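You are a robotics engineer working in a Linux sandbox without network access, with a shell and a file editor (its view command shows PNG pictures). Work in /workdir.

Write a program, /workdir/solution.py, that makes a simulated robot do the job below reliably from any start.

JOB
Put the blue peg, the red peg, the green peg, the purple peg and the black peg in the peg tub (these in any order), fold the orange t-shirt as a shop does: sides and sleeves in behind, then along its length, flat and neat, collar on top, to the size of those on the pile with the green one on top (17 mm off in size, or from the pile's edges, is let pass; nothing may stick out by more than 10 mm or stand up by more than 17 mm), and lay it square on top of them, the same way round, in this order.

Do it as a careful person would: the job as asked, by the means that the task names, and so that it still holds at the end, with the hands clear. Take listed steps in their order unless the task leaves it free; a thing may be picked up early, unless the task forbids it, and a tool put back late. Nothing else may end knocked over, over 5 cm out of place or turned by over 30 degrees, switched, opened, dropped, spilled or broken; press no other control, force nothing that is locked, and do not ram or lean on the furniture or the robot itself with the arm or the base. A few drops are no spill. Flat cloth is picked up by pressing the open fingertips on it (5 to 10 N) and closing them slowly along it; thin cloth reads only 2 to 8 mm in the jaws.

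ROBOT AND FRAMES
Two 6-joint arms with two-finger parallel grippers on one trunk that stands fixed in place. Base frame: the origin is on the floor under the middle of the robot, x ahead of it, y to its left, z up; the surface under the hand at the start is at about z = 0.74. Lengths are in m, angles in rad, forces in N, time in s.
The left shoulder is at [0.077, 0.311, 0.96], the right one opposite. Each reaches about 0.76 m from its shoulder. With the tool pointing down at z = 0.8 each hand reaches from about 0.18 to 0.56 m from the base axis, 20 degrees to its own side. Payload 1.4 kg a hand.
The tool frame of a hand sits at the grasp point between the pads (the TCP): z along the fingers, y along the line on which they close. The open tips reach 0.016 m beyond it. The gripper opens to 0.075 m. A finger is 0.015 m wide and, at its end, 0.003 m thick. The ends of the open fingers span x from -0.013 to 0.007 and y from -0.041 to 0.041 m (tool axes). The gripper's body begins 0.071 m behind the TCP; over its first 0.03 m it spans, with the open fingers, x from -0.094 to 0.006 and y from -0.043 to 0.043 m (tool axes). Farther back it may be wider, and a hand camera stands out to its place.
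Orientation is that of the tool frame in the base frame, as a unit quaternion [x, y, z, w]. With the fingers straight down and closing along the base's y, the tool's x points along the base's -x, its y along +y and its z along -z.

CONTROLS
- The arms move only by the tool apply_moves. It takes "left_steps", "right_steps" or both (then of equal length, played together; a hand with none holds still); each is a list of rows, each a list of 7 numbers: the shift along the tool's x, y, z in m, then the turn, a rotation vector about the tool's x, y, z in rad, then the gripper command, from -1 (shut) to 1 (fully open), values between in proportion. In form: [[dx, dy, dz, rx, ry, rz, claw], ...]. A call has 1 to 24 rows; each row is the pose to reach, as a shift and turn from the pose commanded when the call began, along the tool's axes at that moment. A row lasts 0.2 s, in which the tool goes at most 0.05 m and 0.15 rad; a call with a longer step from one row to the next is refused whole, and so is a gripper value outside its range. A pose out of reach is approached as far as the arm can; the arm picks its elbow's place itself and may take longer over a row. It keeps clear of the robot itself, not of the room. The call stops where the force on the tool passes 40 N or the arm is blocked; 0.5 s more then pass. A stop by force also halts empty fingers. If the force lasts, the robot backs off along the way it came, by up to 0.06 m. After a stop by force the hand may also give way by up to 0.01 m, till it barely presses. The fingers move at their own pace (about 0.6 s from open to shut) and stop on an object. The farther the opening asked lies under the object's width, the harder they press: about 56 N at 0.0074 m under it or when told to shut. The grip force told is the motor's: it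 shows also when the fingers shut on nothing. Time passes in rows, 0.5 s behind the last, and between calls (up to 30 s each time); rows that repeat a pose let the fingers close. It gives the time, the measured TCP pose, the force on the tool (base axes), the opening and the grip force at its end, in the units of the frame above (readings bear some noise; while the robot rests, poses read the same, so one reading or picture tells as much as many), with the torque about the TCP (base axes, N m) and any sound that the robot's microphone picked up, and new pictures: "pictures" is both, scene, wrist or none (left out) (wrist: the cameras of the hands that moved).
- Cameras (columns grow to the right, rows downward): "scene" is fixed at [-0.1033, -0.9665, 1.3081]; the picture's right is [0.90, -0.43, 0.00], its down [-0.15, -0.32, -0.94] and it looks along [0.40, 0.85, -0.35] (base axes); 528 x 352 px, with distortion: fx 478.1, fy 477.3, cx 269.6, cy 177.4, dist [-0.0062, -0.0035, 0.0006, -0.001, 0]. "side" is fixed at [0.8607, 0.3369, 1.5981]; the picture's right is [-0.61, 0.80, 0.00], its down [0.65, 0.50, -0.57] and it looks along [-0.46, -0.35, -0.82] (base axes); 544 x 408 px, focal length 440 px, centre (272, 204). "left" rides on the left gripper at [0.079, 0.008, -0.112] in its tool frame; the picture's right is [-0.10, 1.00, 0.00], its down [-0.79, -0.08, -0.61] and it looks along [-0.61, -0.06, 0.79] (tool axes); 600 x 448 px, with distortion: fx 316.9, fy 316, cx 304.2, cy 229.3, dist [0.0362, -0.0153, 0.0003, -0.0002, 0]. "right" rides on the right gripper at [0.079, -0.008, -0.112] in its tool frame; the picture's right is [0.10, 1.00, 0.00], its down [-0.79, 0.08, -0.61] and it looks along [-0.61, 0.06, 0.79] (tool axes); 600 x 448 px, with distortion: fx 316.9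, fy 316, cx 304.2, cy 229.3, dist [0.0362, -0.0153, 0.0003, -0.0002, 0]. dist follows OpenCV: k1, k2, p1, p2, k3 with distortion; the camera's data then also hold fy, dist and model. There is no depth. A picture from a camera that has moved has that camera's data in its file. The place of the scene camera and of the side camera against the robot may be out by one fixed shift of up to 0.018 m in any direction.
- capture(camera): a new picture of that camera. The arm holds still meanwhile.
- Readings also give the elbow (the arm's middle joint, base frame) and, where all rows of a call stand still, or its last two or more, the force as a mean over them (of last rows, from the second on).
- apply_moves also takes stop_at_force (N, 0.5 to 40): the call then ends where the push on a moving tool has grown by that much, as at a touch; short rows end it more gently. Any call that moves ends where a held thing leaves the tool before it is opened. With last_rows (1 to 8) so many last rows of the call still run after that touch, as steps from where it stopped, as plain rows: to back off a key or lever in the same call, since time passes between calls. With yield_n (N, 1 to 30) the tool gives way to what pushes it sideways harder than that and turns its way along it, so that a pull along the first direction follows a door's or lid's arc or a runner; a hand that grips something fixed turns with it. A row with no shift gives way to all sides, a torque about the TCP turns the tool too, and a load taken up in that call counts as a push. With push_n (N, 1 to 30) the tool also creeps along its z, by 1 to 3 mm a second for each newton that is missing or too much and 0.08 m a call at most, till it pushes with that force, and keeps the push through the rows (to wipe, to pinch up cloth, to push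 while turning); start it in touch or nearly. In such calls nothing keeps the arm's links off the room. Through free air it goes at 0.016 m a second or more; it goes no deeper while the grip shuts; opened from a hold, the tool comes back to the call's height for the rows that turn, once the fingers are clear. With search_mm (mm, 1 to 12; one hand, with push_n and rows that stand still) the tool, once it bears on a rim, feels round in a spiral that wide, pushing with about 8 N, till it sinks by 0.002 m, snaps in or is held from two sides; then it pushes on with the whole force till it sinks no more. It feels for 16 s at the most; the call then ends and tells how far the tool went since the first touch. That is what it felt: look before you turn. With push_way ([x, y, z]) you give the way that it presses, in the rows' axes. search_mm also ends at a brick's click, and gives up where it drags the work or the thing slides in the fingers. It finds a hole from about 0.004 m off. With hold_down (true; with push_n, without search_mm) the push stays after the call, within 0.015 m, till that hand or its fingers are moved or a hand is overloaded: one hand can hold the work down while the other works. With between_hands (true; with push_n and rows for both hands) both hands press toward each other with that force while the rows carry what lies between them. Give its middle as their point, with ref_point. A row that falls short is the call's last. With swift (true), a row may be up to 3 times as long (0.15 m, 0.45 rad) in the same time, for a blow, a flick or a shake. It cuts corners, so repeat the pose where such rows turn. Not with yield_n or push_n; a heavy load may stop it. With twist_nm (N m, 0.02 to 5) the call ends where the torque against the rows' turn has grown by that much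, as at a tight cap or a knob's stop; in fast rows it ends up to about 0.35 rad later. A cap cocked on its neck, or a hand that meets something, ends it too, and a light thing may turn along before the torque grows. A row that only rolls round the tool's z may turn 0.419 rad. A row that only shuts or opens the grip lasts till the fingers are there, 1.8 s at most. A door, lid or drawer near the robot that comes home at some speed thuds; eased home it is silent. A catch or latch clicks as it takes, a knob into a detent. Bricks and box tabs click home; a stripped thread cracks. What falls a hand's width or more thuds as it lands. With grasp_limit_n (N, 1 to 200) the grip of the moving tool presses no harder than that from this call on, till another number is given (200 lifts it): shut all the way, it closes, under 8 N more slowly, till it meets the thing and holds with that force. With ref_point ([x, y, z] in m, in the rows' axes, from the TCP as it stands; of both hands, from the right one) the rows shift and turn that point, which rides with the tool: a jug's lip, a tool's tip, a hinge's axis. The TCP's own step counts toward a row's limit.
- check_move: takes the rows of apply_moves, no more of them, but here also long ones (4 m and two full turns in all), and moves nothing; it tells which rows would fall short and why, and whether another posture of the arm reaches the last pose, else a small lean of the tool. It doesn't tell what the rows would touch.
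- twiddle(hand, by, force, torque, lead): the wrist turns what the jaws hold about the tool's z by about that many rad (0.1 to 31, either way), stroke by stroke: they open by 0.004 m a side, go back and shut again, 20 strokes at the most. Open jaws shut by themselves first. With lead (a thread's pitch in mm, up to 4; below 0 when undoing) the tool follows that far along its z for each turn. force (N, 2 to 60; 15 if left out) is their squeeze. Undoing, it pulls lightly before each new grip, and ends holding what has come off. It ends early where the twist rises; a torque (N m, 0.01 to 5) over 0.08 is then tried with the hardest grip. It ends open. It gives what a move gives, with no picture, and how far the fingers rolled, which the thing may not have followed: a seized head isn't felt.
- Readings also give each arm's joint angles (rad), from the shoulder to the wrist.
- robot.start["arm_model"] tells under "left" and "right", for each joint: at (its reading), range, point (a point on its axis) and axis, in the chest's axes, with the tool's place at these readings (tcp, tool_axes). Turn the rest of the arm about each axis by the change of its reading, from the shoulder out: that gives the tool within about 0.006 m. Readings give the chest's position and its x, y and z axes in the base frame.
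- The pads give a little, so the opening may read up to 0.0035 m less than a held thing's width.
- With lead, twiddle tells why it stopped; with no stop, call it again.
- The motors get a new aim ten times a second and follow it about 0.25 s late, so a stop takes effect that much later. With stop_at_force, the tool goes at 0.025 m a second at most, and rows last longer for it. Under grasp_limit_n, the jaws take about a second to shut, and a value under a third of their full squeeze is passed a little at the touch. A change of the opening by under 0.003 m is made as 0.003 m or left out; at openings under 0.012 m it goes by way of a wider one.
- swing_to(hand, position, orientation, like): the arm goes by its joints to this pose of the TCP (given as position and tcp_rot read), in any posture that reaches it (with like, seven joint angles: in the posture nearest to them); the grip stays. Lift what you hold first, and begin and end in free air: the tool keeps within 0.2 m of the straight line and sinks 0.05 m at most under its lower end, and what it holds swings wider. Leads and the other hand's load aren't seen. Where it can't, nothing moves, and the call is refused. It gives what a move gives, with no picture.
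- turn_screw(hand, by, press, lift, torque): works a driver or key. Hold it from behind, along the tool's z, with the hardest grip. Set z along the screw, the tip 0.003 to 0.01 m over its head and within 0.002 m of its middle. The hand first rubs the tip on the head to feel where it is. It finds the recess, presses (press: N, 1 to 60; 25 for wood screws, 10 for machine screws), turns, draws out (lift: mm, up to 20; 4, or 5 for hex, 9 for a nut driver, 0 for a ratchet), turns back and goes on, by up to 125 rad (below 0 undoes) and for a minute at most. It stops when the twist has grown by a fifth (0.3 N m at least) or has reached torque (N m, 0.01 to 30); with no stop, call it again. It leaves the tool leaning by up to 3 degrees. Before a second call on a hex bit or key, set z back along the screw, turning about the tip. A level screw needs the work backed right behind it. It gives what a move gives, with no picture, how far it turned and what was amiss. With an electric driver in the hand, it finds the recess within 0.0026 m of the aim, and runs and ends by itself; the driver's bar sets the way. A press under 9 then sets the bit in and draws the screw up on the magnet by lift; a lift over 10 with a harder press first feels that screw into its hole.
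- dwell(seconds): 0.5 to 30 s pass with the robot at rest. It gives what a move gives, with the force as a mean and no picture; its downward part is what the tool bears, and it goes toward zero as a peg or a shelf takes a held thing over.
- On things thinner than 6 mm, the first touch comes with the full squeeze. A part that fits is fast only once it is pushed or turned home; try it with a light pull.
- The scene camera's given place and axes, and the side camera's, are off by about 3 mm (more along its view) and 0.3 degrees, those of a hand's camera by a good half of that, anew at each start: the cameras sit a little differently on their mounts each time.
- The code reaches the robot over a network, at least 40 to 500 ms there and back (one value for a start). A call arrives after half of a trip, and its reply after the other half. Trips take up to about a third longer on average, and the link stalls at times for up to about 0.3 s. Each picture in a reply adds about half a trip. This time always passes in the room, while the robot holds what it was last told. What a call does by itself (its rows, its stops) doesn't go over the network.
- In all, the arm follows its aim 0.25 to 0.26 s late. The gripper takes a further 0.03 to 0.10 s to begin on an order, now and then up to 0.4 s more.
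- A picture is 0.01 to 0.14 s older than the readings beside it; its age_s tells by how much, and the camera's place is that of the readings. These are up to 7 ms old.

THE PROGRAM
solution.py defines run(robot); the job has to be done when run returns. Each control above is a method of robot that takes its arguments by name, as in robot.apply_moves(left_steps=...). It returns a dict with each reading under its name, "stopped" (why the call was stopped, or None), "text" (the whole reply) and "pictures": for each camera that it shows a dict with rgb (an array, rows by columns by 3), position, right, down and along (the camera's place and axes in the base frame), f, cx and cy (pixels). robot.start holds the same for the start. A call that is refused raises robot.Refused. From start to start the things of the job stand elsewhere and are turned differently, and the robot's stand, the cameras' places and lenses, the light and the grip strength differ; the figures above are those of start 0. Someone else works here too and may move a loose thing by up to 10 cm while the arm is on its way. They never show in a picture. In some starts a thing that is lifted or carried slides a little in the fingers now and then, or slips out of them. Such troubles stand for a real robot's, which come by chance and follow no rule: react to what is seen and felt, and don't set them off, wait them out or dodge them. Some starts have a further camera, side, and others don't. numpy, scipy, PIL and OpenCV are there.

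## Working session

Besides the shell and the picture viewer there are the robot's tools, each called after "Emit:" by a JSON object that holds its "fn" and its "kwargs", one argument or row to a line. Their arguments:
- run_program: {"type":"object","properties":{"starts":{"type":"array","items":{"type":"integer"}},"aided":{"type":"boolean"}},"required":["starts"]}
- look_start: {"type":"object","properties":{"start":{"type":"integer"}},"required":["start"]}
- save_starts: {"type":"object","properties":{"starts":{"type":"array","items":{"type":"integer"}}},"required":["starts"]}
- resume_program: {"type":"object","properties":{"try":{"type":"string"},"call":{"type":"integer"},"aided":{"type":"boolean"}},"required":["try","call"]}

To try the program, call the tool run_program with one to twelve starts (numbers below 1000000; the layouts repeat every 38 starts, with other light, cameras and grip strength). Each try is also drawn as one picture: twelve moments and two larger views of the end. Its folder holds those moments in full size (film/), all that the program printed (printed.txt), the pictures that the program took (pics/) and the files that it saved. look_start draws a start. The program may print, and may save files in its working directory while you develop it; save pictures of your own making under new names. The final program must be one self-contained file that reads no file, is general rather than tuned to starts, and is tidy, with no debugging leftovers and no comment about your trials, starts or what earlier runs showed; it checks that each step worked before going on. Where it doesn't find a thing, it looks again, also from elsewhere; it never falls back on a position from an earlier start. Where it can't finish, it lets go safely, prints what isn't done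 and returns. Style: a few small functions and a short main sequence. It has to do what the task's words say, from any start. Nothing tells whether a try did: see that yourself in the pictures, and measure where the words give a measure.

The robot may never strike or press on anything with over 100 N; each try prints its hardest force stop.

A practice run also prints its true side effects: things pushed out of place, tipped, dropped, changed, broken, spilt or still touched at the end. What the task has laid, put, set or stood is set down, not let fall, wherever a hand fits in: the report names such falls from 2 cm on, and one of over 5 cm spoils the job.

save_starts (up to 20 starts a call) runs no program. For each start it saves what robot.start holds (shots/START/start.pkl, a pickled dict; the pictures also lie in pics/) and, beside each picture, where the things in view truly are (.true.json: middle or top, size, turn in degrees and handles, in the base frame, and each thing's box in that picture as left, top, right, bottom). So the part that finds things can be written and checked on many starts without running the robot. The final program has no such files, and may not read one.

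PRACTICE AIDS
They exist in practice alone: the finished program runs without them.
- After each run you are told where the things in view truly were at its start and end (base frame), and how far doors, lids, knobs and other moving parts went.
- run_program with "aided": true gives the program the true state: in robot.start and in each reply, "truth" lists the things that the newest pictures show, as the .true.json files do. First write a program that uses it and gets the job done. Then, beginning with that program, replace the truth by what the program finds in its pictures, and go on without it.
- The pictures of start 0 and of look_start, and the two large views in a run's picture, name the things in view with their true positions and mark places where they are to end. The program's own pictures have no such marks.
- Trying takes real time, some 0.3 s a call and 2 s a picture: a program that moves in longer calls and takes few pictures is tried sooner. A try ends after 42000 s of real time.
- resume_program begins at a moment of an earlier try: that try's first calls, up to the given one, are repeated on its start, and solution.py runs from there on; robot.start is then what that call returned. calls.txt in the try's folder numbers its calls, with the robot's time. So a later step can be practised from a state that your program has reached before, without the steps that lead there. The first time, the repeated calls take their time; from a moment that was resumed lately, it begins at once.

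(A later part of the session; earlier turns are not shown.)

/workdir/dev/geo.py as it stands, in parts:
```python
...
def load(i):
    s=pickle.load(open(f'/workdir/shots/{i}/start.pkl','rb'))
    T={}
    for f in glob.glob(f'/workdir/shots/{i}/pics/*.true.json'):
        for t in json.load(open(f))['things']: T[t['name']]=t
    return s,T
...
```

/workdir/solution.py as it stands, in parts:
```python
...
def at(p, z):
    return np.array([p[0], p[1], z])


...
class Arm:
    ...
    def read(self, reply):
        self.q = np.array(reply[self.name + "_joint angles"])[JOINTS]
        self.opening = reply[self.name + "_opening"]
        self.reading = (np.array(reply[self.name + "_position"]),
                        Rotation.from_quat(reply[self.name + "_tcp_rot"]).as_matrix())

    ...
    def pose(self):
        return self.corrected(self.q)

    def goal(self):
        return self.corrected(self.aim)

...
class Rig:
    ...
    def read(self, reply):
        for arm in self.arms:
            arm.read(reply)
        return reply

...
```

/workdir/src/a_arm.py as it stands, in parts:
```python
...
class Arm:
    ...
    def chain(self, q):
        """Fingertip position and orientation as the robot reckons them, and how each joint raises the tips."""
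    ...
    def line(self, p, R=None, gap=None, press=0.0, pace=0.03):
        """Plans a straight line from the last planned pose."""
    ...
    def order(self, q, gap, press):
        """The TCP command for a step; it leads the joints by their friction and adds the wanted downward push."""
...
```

View /workdir/dev/b.png

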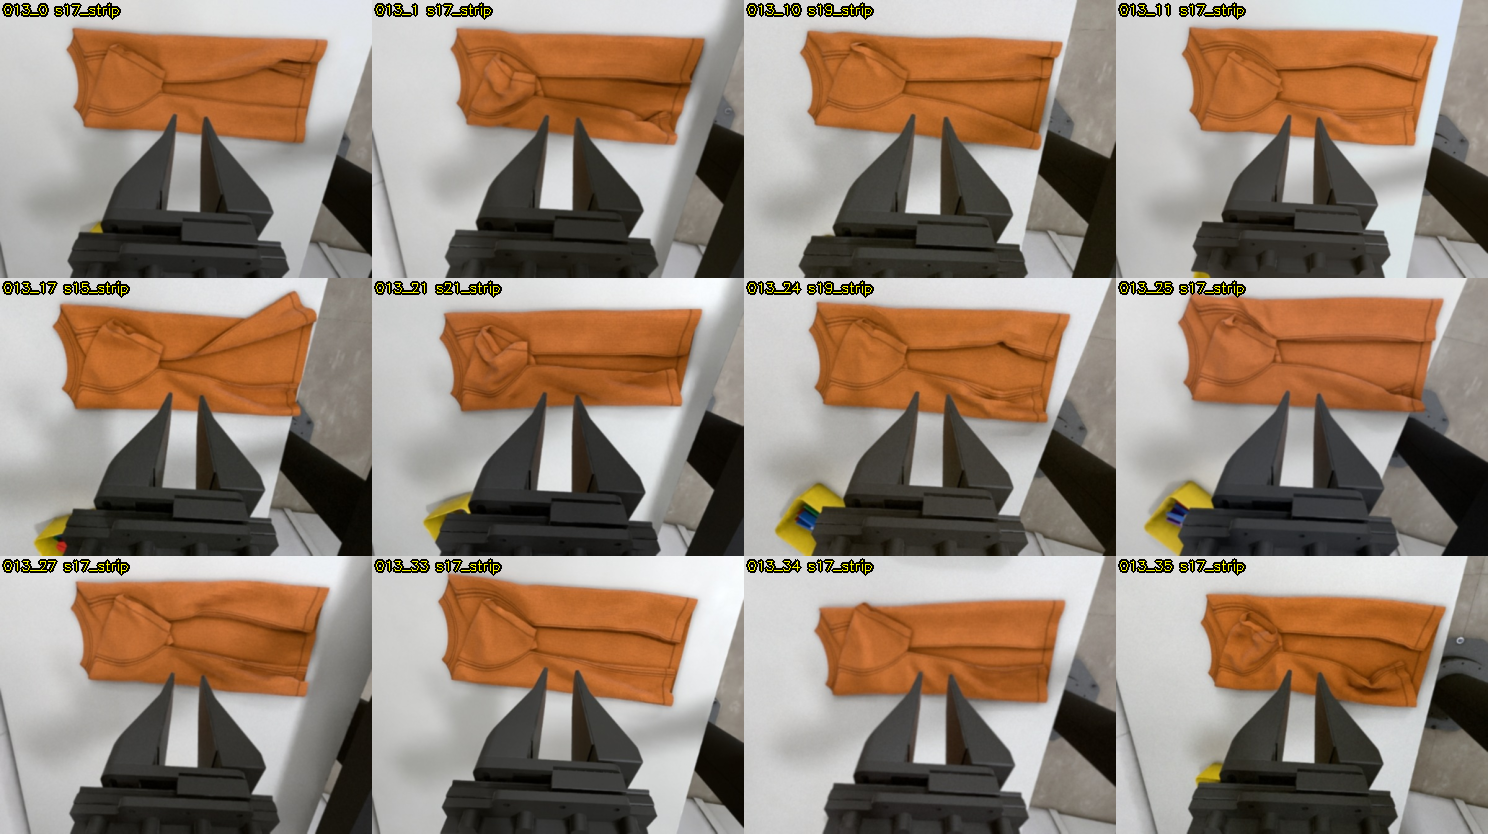

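View /workdir/dev/a.png

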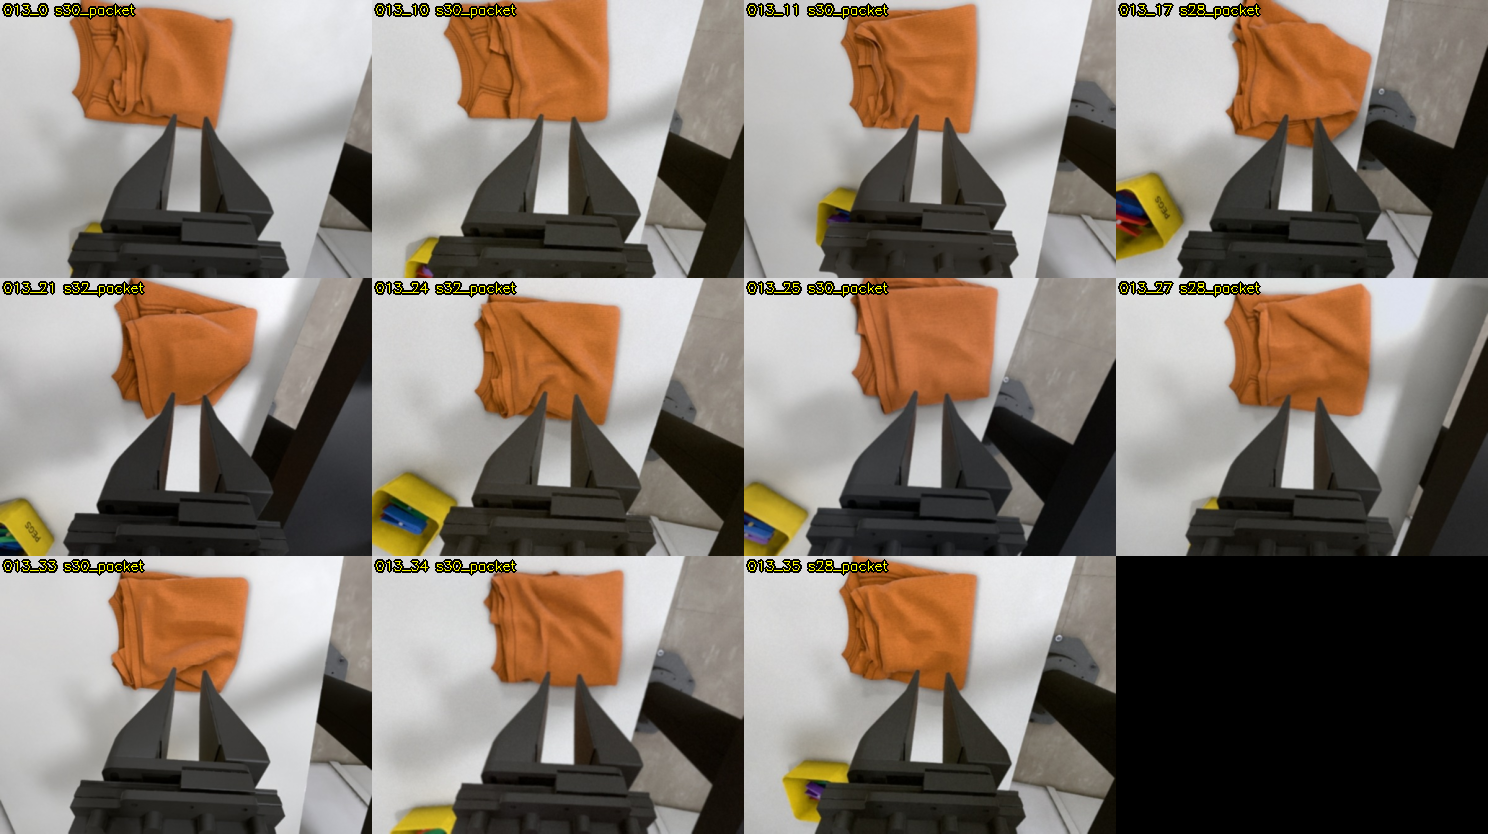

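```bash
cd /workdir; for s in 10 25 34 21 17; do echo == $s; sed -n '/pegs done/,/saved packet/p' runs/013_start$s/dev.txt | cut -d']' -f2- | sed -e 's/np.float64//g' -e 's/ grip .*//' -e 's/  */ /g' | grep -v -E 'saved|left by|pegs done' | cut -c1-125; done
```

```text
== 10
 #120 pile [ 0.4507 -0.6192 0.4345]
 #128 refit [ 0.2617 -0.2509 -0.0092] [ 0.0001 0.002 -0.0044] top 0.748
 #128 pull [0. 0. 0.] edge 0.2446 room 0.0213 0.0213 far [(0.602), (0.558)]
 #130 corner off [ 0.0306 -0.0586]
 #135 touch err [-1.3 2. -0.8] tilt 5 Fz 9.2 open 0.0283
 #137 shut err [ 1.1 -15. -0.9] tilt 1 Fz 3.2 open 0.0
 #140 corner off [ 0.0036 -0.0014]
 #145 touch err [-17.4 9.6 1.5] tilt 7 Fz 7.9 open 0.0283
 #147 shut err [-14.3 6.6 2. ] tilt 6 Fz 1.8 open 0.0
 #150 corner off [ 0.0059 -0.0001]
 #154 touch err [-6. 2.8 -0.6] tilt 5 Fz 10.9 open 0.0283
 #156 shut err [-3.3 1.5 0.9] tilt 5 Fz 5.4 open 0.0028
 #158 laid True err [-8.4 5.5 -3.6] tilt 14 Fz 2.8 open 0.0025
 #162 corner off [-0.0619 0.0271]
 #167 touch err [-5.6 1.7 -4.2] tilt 6 Fz 8.3 open 0.0277
 #169 shut err [-5.1 -4.6 -1.9] tilt 5 Fz 3.6 open 0.0031
 #171 laid True err [-5.1 0.7 -1.6] tilt 20 Fz 0.0 open 0.0028
 #178 refit [ 0.251 -0.2447 -0.0382] [-0.0106 0.0062 -0.0289] top 0.769
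 #178 pull [0. 0. 0.] edge 0.2446 room 0.1148 0.1148 far [(0.597), (0.51)]
 #180 corner off [ 0.0022 -0.0049]
 #185 touch err [-12.6 -7.2 0.9] tilt 6 Fz 9.7 open 0.028
 #187 shut err [-9.7 -3.3 1.8] tilt 5 Fz 2.7 open 0.0011
 STOPPED 189 stopped in row 4 (right hand): the held thing left the tool; the comma
 #189 laid False err [0. 0. 0.] tilt 5 Fz -0.1 open 0.0
 #193 corner off [-0.0089 0.001 ]
 #198 touch err [-1.6 -3.1 -1. ] tilt 30 Fz 12.9 open 0.0274
 #200 shut err [-0.2 5.2 0.4] tilt 31 Fz 5.7 open 0.0025
 #202 laid True err [-4.8 -1.3 -8.1] tilt 17 Fz 1.3 open 0.0025
 #206 strip [0.087 0.0861 0.0796 0.0776 0.0754] [0.0984 0.0982 0.0928 0.0941 0.0939] hem 0.0022 top 0.768
 #208 hem seen left [-0.0047 0.0473]
 #210 hem seen right [ 0.0056 -0.0482]
 #215 touch err [-2.3 8.1 6.9] tilt 24 Fz 13.8 open 0.0319
 #216 touch err [-4.2 3.4 3.1] tilt 26 Fz 25.3 open 0.0316
 #218 shut err [-7.6 -2. 7.3] tilt 26 Fz 11.4 open 0.0025
 #219 shut err [3. 3.3 4.7] tilt 27 Fz 17.3 open 0.0034
 #221 up True err [ -4.8 0.4 -19.3] tilt 27 Fz -3.0 open 0.0025
 #222 up True err [ 2.1 0.4 -1.6] tilt 29 Fz -2.2 open 0.0034
 #226 collar True 0.3283 slid 0.1253 top 0.831
 #227 laid True err [-10.7 -0.4 -6.3] tilt 55 Fz 1.2 open 0.0025
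 #228 laid True err [ 1.4 -1. -2.2] tilt 25 Fz 0.6 open 0.0034
 #233 packet [ 0.4934 -0.2654 0.0591] [0.2427 0.172 ] 0.002 top 0.782
== 25
 #116 pile [ 0.5314 -0.6195 0.6114]
 #124 refit [ 0.2985 -0.1877 0.0442] [-0.0008 0.0045 -0.0091] top 0.748
 #124 pull [ 0. -0.05 0. ] edge 0.2843 room 0.029 0.0336 far [(0.637), (0.595)]
 #130 touch err [-8.5 0. -1.9] tilt 1 Fz 7.3 open 0.0749
 #137 refit [ 0.2957 -0.2426 0.1008] [-0.0029 -0.0049 0.0566] top 0.748
 #139 corner off [ 0.0049 -0.0052]
 #144 touch err [-11.7 -0.3 -1.5] tilt 5 Fz 13.2 open 0.0283
 #146 shut err [-10.9 -4.5 -0.1] tilt 4 Fz 7.3 open 0.0028
 #148 laid True err [-18.4 -3.3 -6.7] tilt 15 Fz 2.4 open 0.0024
 #152 corner off [-0.0533 0.0241]
 #157 touch err [-10.6 1.8 0. ] tilt 19 Fz 15.1 open 0.0276
 #159 shut err [-7.3 -3.8 2.5] tilt 20 Fz 9.4 open 0.0024
 #161 laid True err [-9.6 -0.2 -4.9] tilt 31 Fz 2.8 open 0.0018
 #168 refit [ 0.2991 -0.2443 0.1771] [ 0.0034 -0.0017 0.0763] top 0.765
 #168 pull [0. 0. 0.] edge 0.2843 room 0.0604 0.0604 far [(0.623), (0.57)]
 #170 corner off [ 0.0028 -0.0018]
 #175 touch err [-15. -12.6 -1.6] tilt 6 Fz 8.9 open 0.0283
 #177 shut err [-24.3 -16.2 -5.2] tilt 8 Fz 2.6 open 0.0024
 #179 laid True err [-22.3 -11.8 -4.5] tilt 14 Fz 4.1 open 0.0014
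 #183 corner off [-0.0671 0.0009]
 #188 touch err [-7.2 -4.9 3.3] tilt 29 Fz 13.9 open 0.0276
 #190 shut err [-7.2 5. 4.2] tilt 30 Fz 8.4 open 0.0024
 #192 laid True err [-13.2 -5.5 -9.2] tilt 27 Fz 2.8 open 0.0028
 #196 strip [0.1125 0.1107 0.1046 0.1023 0.1015] [0.0669 0.0714 0.0758 0.0808 0.0846] hem -0.0122 top 0.778
 #201 touch err [-1.6 -0.9 -2.6] tilt 0 Fz 8.7 open 0.0749
 #205 strip [0.0961 0.0998 0.1013 0.1166 0.1092] [0.0855 0.0824 0.0769 0.0676 0.0598] hem 0.0048 top 0.777
 #207 hem seen left [-0.0023 0.0455]
 #209 hem seen right [ 0.0086 -0.0465]
 #215 touch err [ 3.9 -9.1 10.5] tilt 27 Fz 9.7 open 0.0325
 #216 touch err [-3.1 -2.1 3.7] tilt 26 Fz 14.1 open 0.0315
 #218 shut err [ 2.9 -13.9 10.4] tilt 27 Fz 7.0 open 0.0035
 #219 shut err [-4.2 -1.9 4.9] tilt 26 Fz 10.7 open 0.0038
 #221 up True err [ 2.1 -5.2 -10.1] tilt 34 Fz -3.4 open 0.0035
 #222 up True err [ 0.6 -3.6 2.1] tilt 34 Fz -2.3 open 0.0038
 #226 collar True 0.2559 slid 0.1977 top 0.829
 #227 laid True err [ 3.2 -8.7 3.5] tilt 47 Fz 3.0 open 0.0035
 #228 laid True err [-1.6 -3.4 -0.2] tilt 27 Fz 0.8 open 0.0038
 #233 packet [ 0.4292 -0.2176 0.2531] [0.2116 0.1791] 0.0018 top 0.780
== 34
 #104 pile [ 0.4975 -0.4997 -0.0654]
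 #112 refit [ 0.3482 -0.1122 -0.0944] [-0.0028 0.0048 -0.0129] top 0.748
 #112 pull [0. 0. 0.] edge 0.292 room 0.0354 0.0354 far [(0.75), (0.59)]
 #114 corner off [ 0.0119 -0.0065]
 #116 touch err [-3. 0.9 0.6] tilt 4 Fz 9.9 open 0.0281
 #118 shut err [-2.8 -3.7 1.6] tilt 4 Fz 9.3 open 0.0023
 #120 laid True err [ 0.7 1. -1.1] tilt 14 Fz 1.0 open 0.0023
 #124 corner off [-0.0459 0.0193]
 #126 touch err [-3.9 0.1 2.8] tilt 20 Fz 11.9 open 0.0277
 #128 shut err [-1.2 -5.9 4.3] tilt 20 Fz 8.3 open 0.002
 #130 laid True err [2.1 0.9 4.3] tilt 52 Fz 1.3 open 0.002
 #137 refit [ 0.3415 -0.1167 -0.0812] [-0.0067 -0.0044 0.0132] top 0.762
 #137 pull [-0.03 -0.11 0. ] edge 0.292 room 0.081 0.0708 far [(0.661), (0.565)]
 #143 touch err [-1.1 1.1 1.5] tilt 5 Fz 9.9 open 0.0745
 #150 refit [ 0.3231 -0.2336 0.0063] [ 0.0116 -0.0069 0.0875] top 0.766
 #152 corner off [ 0.0054 -0.002 ]
 #157 touch err [3.7 0.6 1.4] tilt 4 Fz 9.9 open 0.0281
 #159 shut err [6. 5.7 3.2] tilt 4 Fz 3.9 open 0.0023
 #161 laid True err [ 3.3 -4.8 -0.6] tilt 13 Fz 3.4 open 0.0023
 #165 corner off [-0.0808 0.0047]
 #170 touch err [-3.4 -1.1 5.1] tilt 34 Fz 14.0 open 0.0281
 #172 shut err [1.3 9.5 7.2] tilt 36 Fz 5.4 open 0.0031
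 #174 laid True err [-3. 1.2 -0.5] tilt 33 Fz 1.7 open 0.0031
 #178 strip [0.0847 0.0778 0.0674 0.0569 0.0483] [0.089 0.0938 0.0978 0.1102 0.1231] hem -0.0038 top 0.763
 #184 touch err [0.1 0.9 0.5] tilt 0 Fz 4.6 open 0.0749
 #188 strip [0.0959 0.0955 0.094 0.1029 0.1126] [0.0789 0.0772 0.0711 0.0643 0.0574] hem 0.0056 top 0.764
 #190 hem seen left [-0.0047 0.0539]
 #192 hem seen right [ 0.0084 -0.0439]
 #198 touch err [-1.6 -2.7 5.3] tilt 26 Fz 9.0 open 0.0324
 #199 touch err [2.2 0.6 5.2] tilt 26 Fz 19.5 open 0.032
 #201 shut err [-5. -7.5 5.8] tilt 26 Fz 6.6 open 0.0027
 #202 shut err [2.1 1.1 5.8] tilt 26 Fz 13.5 open 0.0035
 #204 up True err [-1.4 -2. -6.4] tilt 38 Fz -1.9 open 0.0027
 #205 up True err [-0.9 -0.4 -2.5] tilt 34 Fz -2.8 open 0.0035
 #209 collar True 0.2507 slid 0.2029 top 0.830
 #210 laid True err [ 3. -13.4 4.5] tilt 56 Fz 1.0 open 0.0027
 #211 laid True err [-1.4 0.2 -1.2] tilt 26 Fz 1.5 open 0.0031
 #216 packet [ 0.4558 -0.2141 0.123 ] [0.2085 0.1695] 0.0018 top 0.783
== 21
 #123 pile [ 0.4058 -0.5727 -0.1553]
 #131 refit [ 0.2004 -0.1298 0.0278] [-0.0023 0.0026 -0.0037] top 0.748
 #131 pull [ 0.05 -0.05 0. ] edge 0.1877 room 0.053 0.0463 far [(0.63), (0.531)]
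 #137 touch err [-3.3 0.1 -7.6] tilt 4 Fz 5.8 open 0.0751
 #144 refit [ 0.2484 -0.1792 0.0485] [-0.0021 0.0006 0.0207] top 0.748
 #146 corner off [ 0.0068 -0.004 ]
 #150 touch err [-11.1 3.6 -2.7] tilt 5 Fz 13.1 open 0.0281
 #152 shut err [-10.6 3.3 -1.3] tilt 5 Fz 8.0 open 0.0029
 #154 laid True err [-5.1 -0.4 -3.6] tilt 14 Fz 2.3 open 0.0029
 #158 corner off [-0.0456 0.0201]
 #160 touch err [-6.2 0.8 -8.4] tilt 6 Fz 8.1 open 0.0281
 #162 shut err [-4.8 -3.5 -6.2] tilt 5 Fz 2.7 open 0.002
 #164 laid True err [-2.2 0.4 -1. ] tilt 24 Fz 0.7 open 0.002
 #171 refit [ 0.243 -0.1784 0.0311] [-0.0054 0.0008 -0.0175] top 0.768
 #171 pull [0.01 0. 0. ] edge 0.1877 room 0.0482 0.0433 far [(0.633), (0.517)]
 #177 touch err [-2.2 0.9 -6.4] tilt 15 Fz 4.9 open 0.0751
 #184 refit [ 0.2473 -0.1795 0.0411] [-0.0057 -0.001 0.01 ] top 0.762
 #186 corner off [ 0.0021 -0.0047]
 #191 touch err [0. 0. 0.] tilt 7 Fz 5.9 open 0.0281
 #193 shut err [-0.8 6. -3. ] tilt 5 Fz 8.4 open 0.0
 #196 corner off [ 0.0028 -0.0059]
 #201 touch err [-0.4 -0.8 -2.6] tilt 6 Fz 8.1 open 0.0278
 #203 shut err [ 0.5 1.8 -2.1] tilt 5 Fz 1.5 open 0.0032
 #205 laid True err [-2.2 -7.4 -1.9] tilt 14 Fz 2.0 open 0.0032
 #209 corner off [-0.0704 -0.0129]
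 #214 touch err [-4.7 -3.5 -5.4] tilt 25 Fz 11.0 open 0.0281
 #216 shut err [-2.6 4.2 -3.9] tilt 27 Fz 5.5 open 0.0014
 #218 laid True err [-1.1 -2. -0.7] tilt 16 Fz 0.6 open 0.0014
 #222 strip [0.1038 0.0966 0.0907 0.0811 0.0746] [0.0507 0.0622 0.0733 0.0925 0.1046] hem -0.0046 top 0.781
 #224 hem seen left [-0.0038 0.0343]
 #226 hem seen right [ 0.0026 -0.0594]
 #232 touch err [ 4.6 -8.8 10.6] tilt 27 Fz 8.7 open 0.0316
 #233 touch err [-5.6 2.4 2.9] tilt 26 Fz 23.3 open 0.0322
 #235 shut err [ 4.3 -10.7 9.4] tilt 27 Fz 6.3 open 0.0029
 #236 shut err [-2.7 3.7 3.8] tilt 27 Fz 16.0 open 0.0043
 #238 up True err [ 0.2 -1.5 -6.8] tilt 34 Fz -4.5 open 0.0026
 #239 up True err [-6.9 9.8 -1.2] tilt 37 Fz -1.3 open 0.0041
 #243 collar True 0.2465 slid 0.2071 top 0.837
 #244 laid True err [ 9.2 -12.5 7.7] tilt 34 Fz 0.4 open 0.0026
 #245 laid True err [-2.7 3.3 3.7] tilt 29 Fz 0.9 open 0.0041
 #250 packet [ 0.372 -0.1985 0.051 ] [0.2059 0.1803] 0.0017 top 0.798
== 17
 #110 pile [ 0.489 -0.7012 -0.2213]
 #118 refit [ 0.3054 -0.3513 0.057 ] [ 0.0013 0.0008 -0.0023] top 0.748
 #118 pull [0. 0. 0.] edge 0.2891 room 0.0475 0.0475 far [(0.592), (0.644)]
 #120 corner off [ 0.0015 -0.0077]
 #122 touch err [-1.5 1.9 -0.4] tilt 4 Fz 9.0 open 0.0281
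 #124 shut err [-0.3 -4.6 1.5] tilt 3 Fz 3.2 open 0.0023
 #126 laid True err [-6.2 2.3 -1.6] tilt 14 Fz 2.3 open 0.0023
 #130 corner off [-0.0412 0.0044]
 #135 touch err [-1. 0.4 3.7] tilt 30 Fz 10.5 open 0.0284
 #137 shut err [ 1.2 -4.3 4.9] tilt 31 Fz 4.5 open 0.002
 #139 laid True err [-0.9 4. 6.1] tilt 25 Fz 0.8 open 0.002
 #146 refit [ 0.2935 -0.3518 -0.0055] [-0.0119 -0.0005 -0.0625] top 0.769
 #146 pull [0. 0. 0.] edge 0.2891 room 0.0638 0.0638 far [(0.589), (0.571)]
 #148 corner off [ 0.001 -0.0017]
 #151 touch err [-2.6 -1.2 -0.5] tilt 4 Fz 10.7 open 0.0273
 #153 shut err [-1.6 -0.3 0.2] tilt 4 Fz 6.5 open 0.0032
 #155 laid True err [-8.8 -3. -4.8] tilt 14 Fz 1.8 open 0.0032
 #159 corner off [-0.0471 -0.0181]
 #162 touch err [-2.9 0.4 -0.6] tilt 15 Fz 10.4 open 0.0281
 #164 shut err [-2.2 7.9 2.2] tilt 15 Fz 6.5 open 0.0023
 #166 laid True err [-2. -0.6 -2.2] tilt 28 Fz 0.5 open 0.002
 #170 strip [0.1239 0.086 0.0838 0.0814 0.0798] [0.0787 0.0809 0.0836 0.091 0.0973] hem -0.0032 top 0.771
 #176 touch err [-4.2 0. -1.8] tilt 1 Fz 7.0 open 0.0748
 #180 strip [0.1199 0.0851 0.093 0.1189 0.1223] [0.0869 0.0815 0.0716 0.0606 0.0433] hem 0.0067 top 0.769
 #182 hem seen left [-0.0016 0.061 ]
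 #184 hem seen right [ 0.0105 -0.0599]
 #190 touch err [ 5.3 -13.5 7.8] tilt 27 Fz 6.7 open 0.0322
 #191 touch err [-3.7 -0.4 2.2] tilt 25 Fz 18.9 open 0.0319
 #193 shut err [ 2.2 -15.6 8.4] tilt 27 Fz 5.3 open 0.0035
 #194 shut err [-4.1 0.4 2.8] tilt 26 Fz 13.7 open 0.0023
 #196 up True err [ 0.9 -9.5 7.2] tilt 33 Fz -2.7 open 0.0035
 #197 up True err [ 3.3 -0.7 0.2] tilt 35 Fz -1.7 open 0.0023
 #201 collar True 0.2413 slid 0.2123 top 0.841
 #202 laid True err [ 9.1 -17.7 15. ] tilt 52 Fz 0.8 open 0.0035
 #203 laid True err [ 1.6 0. -1.3] tilt 29 Fz 0.7 open 0.0023
 #208 packet [ 0.4121 -0.2098 -0.1062] [0.2117 0.1952] 0.0024 top 0.793
```

```bash
cd /workdir; cat > dev/replay.py <<'E'
"""Replays a try's logged replies through its own program, so that its inner values can be looked at."""
import sys, pickle, json, glob, os, numpy as np, cv2
class Done(BaseException): pass
class Replay:
    class Refused(Exception): pass
    def __init__(s, d):
        s.start, s.log = pickle.load(open(d + '/log.pkl', 'rb')); s.i = 0
        s.files = sorted(f for f in glob.glob(d + '/pics/*.png') if not os.path.basename(f).startswith('000'))
    def __getattr__(s, name):
        def call(**kw):
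            if s.i >= len(s.log): raise Done
            n, k, r = s.log[s.i]; s.i += 1; assert n == name, (n, name, s.i); r = dict(r)
            if name == 'capture':
                f = s.files.pop(0); data = json.load(open(f[:-4] + '.json')); data['rgb'] = cv2.imread(f)[..., ::-1].copy()
                r['pictures'] = {kw['camera']: data}
            return r
        return call
def prepare(run):
    d = glob.glob('/workdir/runs/' + run)[-1]; G = {}; exec(compile(open(d + '/solution.py').read(), 'sol', 'exec'), G)
    t = '/tmp/rep_' + d.split('_')[-1]; os.system(f'rm -rf {t}; mkdir -p {t}'); os.chdir(t); G['keep'] = lambda *a: None
    return G, Replay(d)
def go(G, robot):
    try: G['run'](robot)
    except Done: pass
E
cat > dev/r1.py <<'E'
import sys; sys.path.insert(0,'/workdir/dev'); from replay import *
G,rb=prepare(sys.argv[1]); lo,hi=int(sys.argv[2]),int(sys.argv[3])
play=G['Rig'].play
def p2(self):
    arms=[a for a in self.arms if a.queue]; pr=[a.queue[-1][2] for a in arms]; r=play(self)
    if lo<=rb.i<=hi:
        for a,p in zip(arms,pr): print(rb.i,a.name[0],'p%.0f'%p,'qerr',np.degrees(a.q-a.aim).round(1),'trail',a.trail.round(1),'bias',np.degrees(a.bias).round(1),'mm',((a.pose()[0]-a.goal()[0])*1e3).round(0),'z%.3f'%a.goal()[0][2])
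    return r
G['Rig'].play=p2; go(G,rb)
E
python3 dev/r1.py 013_start25 138 180 | sed 's/  */ /g'; python3 dev/r1.py 013_start10 139 156 | sed 's/  */ /g'
```

```text
138 r p0 qerr [-1. -0. 1.9 1.3 0.4 -0.4] trail [-1. 1. 1. -1. 1. -1.] bias [0. 0. 0. 0. 0. 0.] mm [-20. 1. -4.] z0.802
140 r p0 qerr [-1. -0.1 1.8 -0. 0.5 -0.3] trail [ 1. 1. -1. -1. 0.7 1. ] bias [0. 0. 0. 0. 0. 0.] mm [-15. -2. -4.] z0.757
141 r p0 qerr [ 0.2 0.3 -0.7 -0.4 0.4 0.1] trail [ 1. 1. -1. -1. -1. 1.] bias [ 1. 0. -1.8 0. 0.7 0. ] mm [ 5. -2. -0.] z0.757
142 r p0 qerr [-1. 0.2 2.1 -0.2 0.3 0.2] trail [-1. -1. 1. 1. -1. 1.] bias [-0.4 0.7 0.3 -0.8 0.4 0. ] mm [-17. -1. -6.] z0.757
143 r p0 qerr [-0.6 0.2 0.9 -0. 0.3 0.2] trail [ 1. -1. -1. 1. -1. 1.] bias [ 0. 0.5 0.2 -0.8 0.1 0. ] mm [-9. -1. -3.] z0.757
144 r p4 qerr [-0.6 -0.1 1.2 0.5 0.3 0.2] trail [ 1. 1. 1. -1. -1. 1.] bias [ 0. 0.5 0.2 -0.8 0.1 0. ] mm [-12. -0. -1.] z0.741
146 r p4 qerr [-1. -0.6 1.4 0.2 0.7 -0.3] trail [ 1. -1. 1. -1. -1. 1.] bias [ 0. 0.5 0.2 -0.8 0.1 0. ] mm [-11. -4. -0.] z0.741
148 r p0 qerr [-0.4 0.7 2. 0.2 -0.8 -0. ] trail [ 1. 1. 1. -1. 1. 1.] bias [ 0. 0.5 0.2 -0.8 0.1 0. ] mm [-18. -3. -7.] z0.752
150 r p0 qerr [-0.3 0.9 0.8 -1.3 0.6 0.6] trail [ 1. -1. -1. 1. -0.1 1. ] bias [ 0. 0.5 0.2 -0.8 0.1 0. ] mm [-1. -4. -6.] z0.792
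151 r p0 qerr [-0.8 -2.4 6.7 -2.2 1.2 -0.1] trail [-0.7 1. -1. -1. -0.9 -0.7] bias [0. 0. 0. 0. 0. 0.] mm [-16. -8. -11.] z0.799
153 r p0 qerr [-0.7 -1.3 4.6 -1.7 -0.3 -0.1] trail [ 1. 1. 1. -1. 1. 1.] bias [0. 0. 0. 0. 0. 0.] mm [-12. -2. -9.] z0.757
154 r p0 qerr [-0.1 -0.8 3.3 -1.7 0.3 0.2] trail [ 1. 1. -1. 1. 1. 1.] bias [ 0.7 1.3 -2. -0.8 0.3 0. ] mm [-6. 0. -8.] z0.757
155 r p0 qerr [ 0. -0.5 3. -1.7 0.2 0.2] trail [ 1. 1. -1. 1. -1. 1.] bias [ 0.7 2. -2. 0.8 0.3 0. ] mm [-6. 2. -9.] z0.757
156 r p0 qerr [ 0. -0.1 2.9 -0.9 0.2 0.2] trail [ 1. 1. -1. 1. -1. 1.] bias [ 0.7 2. -2. 2. 0.3 0. ] mm [-10. 3. -12.] z0.757
157 r p4 qerr [-0.1 -1.2 2.2 0.9 0.2 0.3] trail [ 1. 1. 1. -1. -1. 1.] bias [ 0.7 2. -2. 2. 0.3 0. ] mm [-11. 2. 0.] z0.741
159 r p4 qerr [-0.6 -1. 1.3 0.7 -0.2 0.1] trail [ 1. -1. 1. -1. 0.4 1. ] bias [ 0.7 2. -2. 2. 0.3 0. ] mm [-7. -4. 3.] z0.741
161 r p0 qerr [ 0.1 -0.2 0.9 1.4 -0.4 0.6] trail [ 1. 1. -1. -1. 1. 1.] bias [ 0.7 2. -2. 2. 0.3 0. ] mm [-10. -0. -5.] z0.752
163 r p0 qerr [0.1 0.9 1.6 0.1 0.1 0.6] trail [ 1. -1. -1. 1. 1. 1.] bias [ 0.7 2. -2. 2. 0.3 0. ] mm [-10. -3. -18.] z0.792
164 r p0 qerr [-0.5 0.9 0.3 0.4 -1.3 0.6] trail [ 1. -1. 1. 1. 1. -1.] bias [0. 0. 0. 0. 0. 0.] mm [-3. -1. -9.] z1.004
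167 r p0 qerr [-0.5 0.2 1.2 0.5 1.1 -0.6] trail [-1. -1. 1. -1. -1. 1.] bias [0. 0. 0. 0. 0. 0.] mm [-6. -6. -9.] z0.993
169 r p0 qerr [ 0.2 -0.2 1.4 1.7 -1.4 0.7] trail [ 1. 1. 1. -1. 1. -1.] bias [0. 0. 0. 0. 0. 0.] mm [-16. -7. -1.] z0.802
171 r p0 qerr [ 0.1 0.1 0.6 1. -1.3 0.6] trail [-1. 1. -1. -1. 1. -1.] bias [0. 0. 0. 0. 0. 0.] mm [-10. -2. -1.] z0.757
172 r p0 qerr [ 0.1 0.1 -0.2 -0.5 -0.1 -0.1] trail [-1. 1. -1. -1. 1. -1.] bias [ 0. 0. -0.6 -1. 1.3 -0.6] mm [ 2. 3. -1.] z0.757
173 r p0 qerr [ 0.1 0.1 0.8 0.2 -0. -0.2] trail [-1. 1. 1. 1. 1. -1.] bias [ 0. 0. -0.2 -0.2 1.3 -0.6] mm [-6. -5. -3.] z0.757
174 r p0 qerr [ 0.2 0.1 1. 0.4 -0. -0.2] trail [-1. 1. -1. 1. 1. -1.] bias [ 0. 0. 1. -0.2 1.3 -0.6] mm [-8. -5. -3.] z0.757
175 r p4 qerr [ 0.1 -0.4 2.1 1.3 -0.1 -0.3] trail [-1. 1. 1. -1. 1. -1.] bias [ 0. 0. 1. -0.2 1.3 -0.6] mm [-15. -13. -2.] z0.741
177 r p4 qerr [0.7 0.4 2.4 2.1 0.3 0.2] trail [-1. -1. 1. -1. 1. -1.] bias [ 0. 0. 1. -0.2 1.3 -0.6] mm [-24. -16. -5.] z0.741
179 r p0 qerr [-0.3 -0.2 2.6 1.3 1.6 0.1] trail [-1. 1. 1. -1. -1. -1.] bias [ 0. 0. 1. -0.2 1.3 -0.6] mm [-22. -12. -4.] z0.752
139 r p0 qerr [-1. 0.5 -0.3 2.6 0.8 -0. ] trail [-1. 1. 1. -1. -0.1 -1. ] bias [0. 0. 0. 0. 0. 0.] mm [-14. 1. 1.] z0.802
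141 r p0 qerr [-0.7 0.7 -0.2 2. 0.9 -0.1] trail [ 1. 1. 1. -1. -1. 1.] bias [0. 0. 0. 0. 0. 0.] mm [-11. -1. -0.] z0.757
142 r p0 qerr [-0.3 0.6 0. -0.5 -0. 0.4] trail [ 1. -1. 1. -1. -1. 1.] bias [ 0.7 0.9 0.2 -2. -0.9 0. ] mm [-1. -1. -3.] z0.757
143 r p0 qerr [ 0.1 0.5 0.3 1.1 -0. 0.4] trail [ 1. -1. 1. 1. -1. 1.] bias [ 1.1 0.3 0.2 0.4 -0.9 0. ] mm [-8. 5. -2.] z0.757
144 r p0 qerr [ 0.2 0.4 -0.5 1.5 -0.1 0.5] trail [ 1. -1. -1. -1. -1. 1.] bias [ 1.1 -0.2 0.4 0.9 -0.9 0. ] mm [-3. 3. 1.] z0.757
145 r p4 qerr [ 0. -0. 0.8 3. -0.1 0.3] trail [ 1. 1. 1. -1. -1. 1.] bias [ 1.1 -0.2 0.4 0.9 -0.9 0. ] mm [-17. 10. 2.] z0.741
147 r p4 qerr [-0.1 -0.1 0.5 2.8 -0.1 -0.3] trail [ 1. -1. 1. -1. -1. 1.] bias [ 1.1 -0.2 0.4 0.9 -0.9 0. ] mm [-14. 7. 2.] z0.741
149 r p0 qerr [-1.2 -0.2 0.1 3.2 0.8 -0.2] trail [-1. 1. 1. -1. 1. -1.] bias [0. 0. 0. 0. 0. 0.] mm [-16. 1. 5.] z0.802
151 r p0 qerr [-1.2 -0.4 0.2 3.2 1. -0.4] trail [ 1. 1. 1. -1. -1. 1.] bias [0. 0. 0. 0. 0. 0.] mm [-16. -1. 4.] z0.757
152 r p0 qerr [-0.1 -0. 0.3 0. 0. 0. ] trail [ 1. 1. -1. -1. -1. 1.] bias [ 1.2 0.4 0.5 -2. -1. 0. ] mm [-2. 1. -0.] z0.757
153 r p0 qerr [-0.1 0.3 0.2 -0.4 -0.2 0. ] trail [ 1. 1. -1. -1. -1. 1.] bias [ 1.2 0.4 0.2 -2. -1. 0. ] mm [-0. 0. -2.] z0.757
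154 r p4 qerr [-0.1 -0. 0.6 0.4 -0.1 -0.1] trail [ 1. 1. 1. -1. -1. 1.] bias [ 1.2 0.4 0.2 -2. -1. 0. ] mm [-6. 3. -1.] z0.741
156 r p4 qerr [-0.2 0.1 -0.2 1.1 -0.3 -0.3] trail [ 1. -1. 1. -1. -1. 1.] bias [ 1.2 0.4 0.2 -2. -1. 0. ] mm [-3. 2. 1.] z0.741
```

```bash
cd /workdir; cat > dev/r2.py <<'E'
import sys; sys.path.insert(0,'/workdir/dev'); from replay import *
G,rb=prepare(sys.argv[1]); D=[]
play=G['Rig'].play; order=G['Arm'].order
def o2(self,q,gap,press):
    r=order(self,q,gap,press)
    self.H=getattr(self,'H',[])+[np.clip(q+G['DEAD_BAND']*self.trail+self.bias-press*self.chain(q)[2]/G['STIFFNESS'],self.limits[:,0]+0.005,self.limits[:,1]-0.005)]; return r
G['Arm'].order=o2
def p2(self):
    arms=[a for a in self.arms if a.queue]; pr=[a.queue[-1][2] for a in arms]; q0=[a.q for a in arms]
    for a in arms: a.H=[]
    r=play(self)
    for a,p,q in zip(arms,pr,q0): D.append(dict(i=rb.i,arm=a.name,ok=r,press=p,q0=q,q=a.q,H=np.array(a.H),aim=a.aim,trail=a.trail.copy(),z=a.pose()[0][2],lift=a.chain(a.q)[2],open=a.opening,err=a.pose()[0]-a.goal()[0]))
    return r
G['Rig'].play=p2; go(G,rb); pickle.dump(D,open('/tmp/D_%s.pkl'%sys.argv[1],'wb'))
E
time (for s in 0 1 10 11 17 21; do python3 dev/r2.py 013_start$s; done & for s in 24 25 27 33 34 35; do python3 dev/r2.py 013_start$s; done; wait); ls /tmp/D_*
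```

```text
last):
  File "sol", line 1067, in run
  File "sol", line 1102, in experiment
  File "sol", line 1008, in lay_on_pile
  File "sol", line 748, in stance
Failed: the place [ 0.67 -0.62] is out of reach

last):
  File "sol", line 1067, in run
  File "sol", line 1102, in experiment
  File "sol", line 1008, in lay_on_pile
  File "sol", line 748, in stance
Failed: the place [ 0.69 -0.55] is out of reach

Traceback (most recent call last):
  File "sol", line 1067, in run
  File "sol", line 1101, in experiment
  File "sol", line 953, in fold_length
Failed: the hem could not be pinched

last):
  File "sol", line 1067, in run
  File "sol", line 1102, in experiment
  File "sol", line 1008, in lay_on_pile
  File "sol", line 748, in stance
Failed: the place [ 0.68 -0.73] is out of reach

/tmp/D_013_start0.pkl
/tmp/D_013_start1.pkl
/tmp/D_013_start10.pkl
/tmp/D_013_start11.pkl
/tmp/D_013_start17.pkl
/tmp/D_013_start21.pkl
/tmp/D_013_start24.pkl
/tmp/D_013_start25.pkl
/tmp/D_013_start27.pkl
/tmp/D_013_start33.pkl
/tmp/D_013_start34.pkl
/tmp/D_013_start35.pkl
real	0m53.050s
user	1m40.772s
sys	0m1.596s
```

```bash
cd /workdir; cat > dev/r3.py <<'E'
import pickle,numpy as np,matplotlib; matplotlib.use('Agg'); import matplotlib.pyplot as plt
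S=[25,10,21,17]
fig,ax=plt.subplots(4,5,figsize=(17,11))
for r,s in enumerate(S):
    D=[d for d in pickle.load(open('/tmp/D_013_start%d.pkl'%s,'rb')) if d['ok'] and d['press']==0 and d['z']>0.752 and d['arm']=='right']
    e=np.degrees([d['q']-d['H'][-1] for d in D]); t=np.array([d['trail'] for d in D]); L=np.array([d['lift'] for d in D]); q=np.degrees([d['q'] for d in D])
    for j in range(5):
        x=q[:,2] if j<4 else L[:,4]
        ax[r,j].scatter(x,e[:,j],c=t[:,j],cmap='coolwarm',s=14); ax[r,j].set_title('start %d joint %d'%(s,j)); ax[r,j].grid()
plt.tight_layout(); plt.savefig('dev/a.png',dpi=80)
E
python3 dev/r3.py
```

```text
Traceback (most recent call last):
  File "/workdir/dev/r3.py", line 1, in <module>
    import pickle,numpy as np,matplotlib; matplotlib.use('Agg'); import matplotlib.pyplot as plt
    ^^^^^^^^^^^^^^^^^^^^^^^^^^^^^^^^^^^^
ModuleNotFoundError: No module named 'matplotlib'
```

View /workdir/dev/a.png

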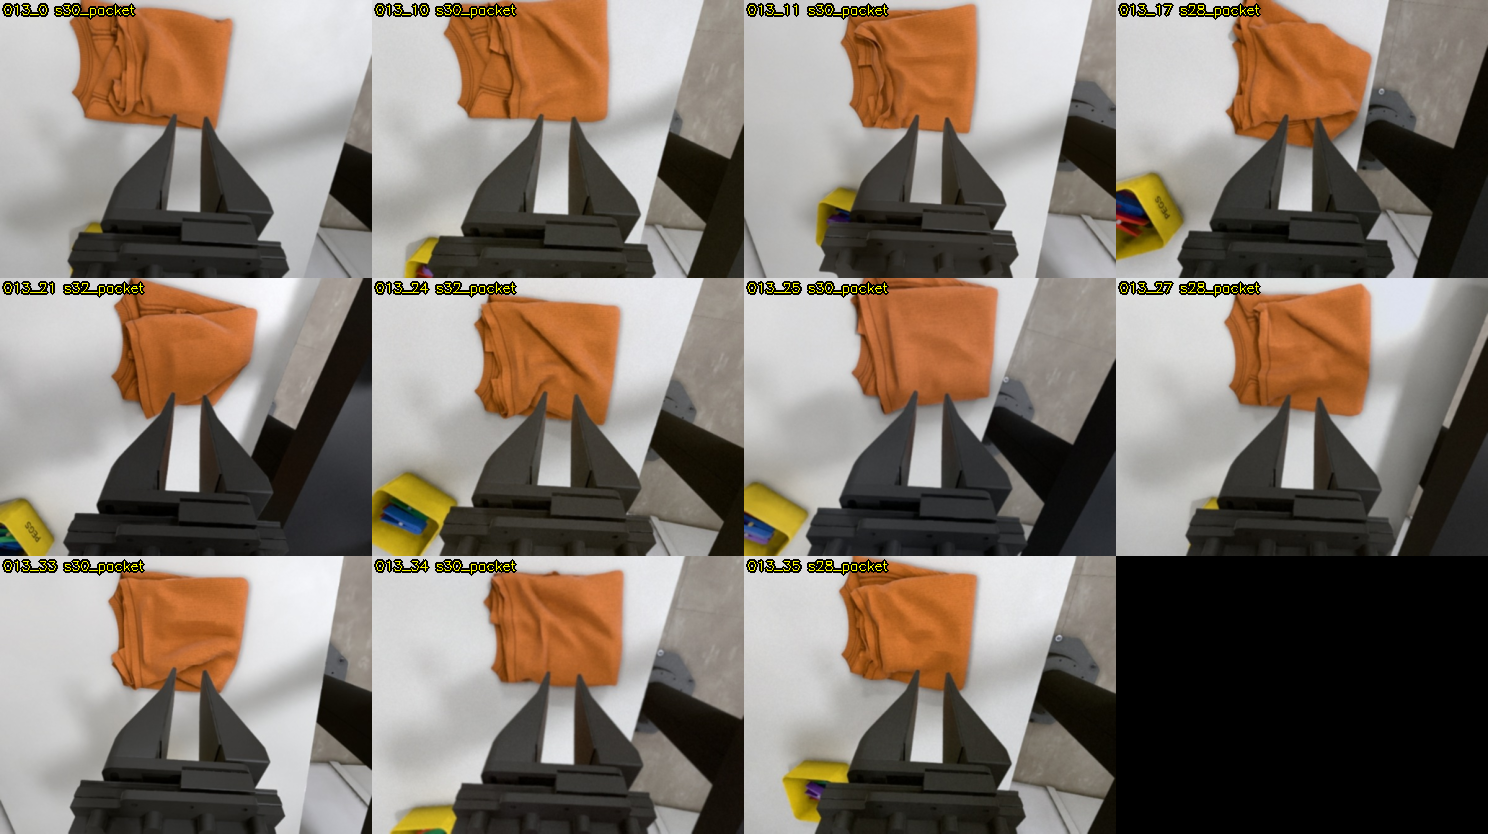

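```bash
cd /workdir; cat > dev/plot.py <<'E'
import cv2,numpy as np
def scat(x,y,c,title,xr,yr,W=280,H=200):
    im=np.full((H,W,3),255,np.uint8); f=lambda a,b:(int((a-xr[0])/(xr[1]-xr[0])*W),int(H-(b-yr[0])/(yr[1]-yr[0])*H))
    for g in np.arange(np.ceil(yr[0]),yr[1]): cv2.line(im,f(xr[0],g),f(xr[1],g),(0,0,0) if g==0 else (220,220,220))
    for a,b,k in zip(x,y,c): cv2.circle(im,f(a,b),2,(int(127-127*k),0,int(127+127*k)),-1)
    cv2.putText(im,title,(3,12),0,0.42,(0,100,0)); cv2.rectangle(im,(0,0),(W-1,H-1),(0,0,0)); return im
E
cat > dev/r3.py <<'E'
import pickle,sys; sys.path.insert(0,'dev'); from plot import *
rows=[]
for s,arm in ((25,'right'),(10,'right'),(21,'right'),(17,'left'),(33,'left')):
    D=[d for d in pickle.load(open('/tmp/D_013_start%d.pkl'%s,'rb')) if d['ok'] and d['press']==0 and d['z']>0.752 and d['arm']==arm]
    e=np.degrees([d['q']-d['H'][-1] for d in D]); t=np.array([d['trail'] for d in D]); L=np.array([d['lift'] for d in D]); q=np.degrees([d['q'] for d in D])
    rows.append(np.hstack([scat(q[:,2],e[:,j],t[:,j],'%d %s joint %d vs elbow 0..170'%(s,arm,j),(0,170),(-4.5,6.5)) for j in range(5)]))
cv2.imwrite('dev/a.png',np.vstack(rows))
E
python3 dev/r3.py
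```

```text
(no output)
```

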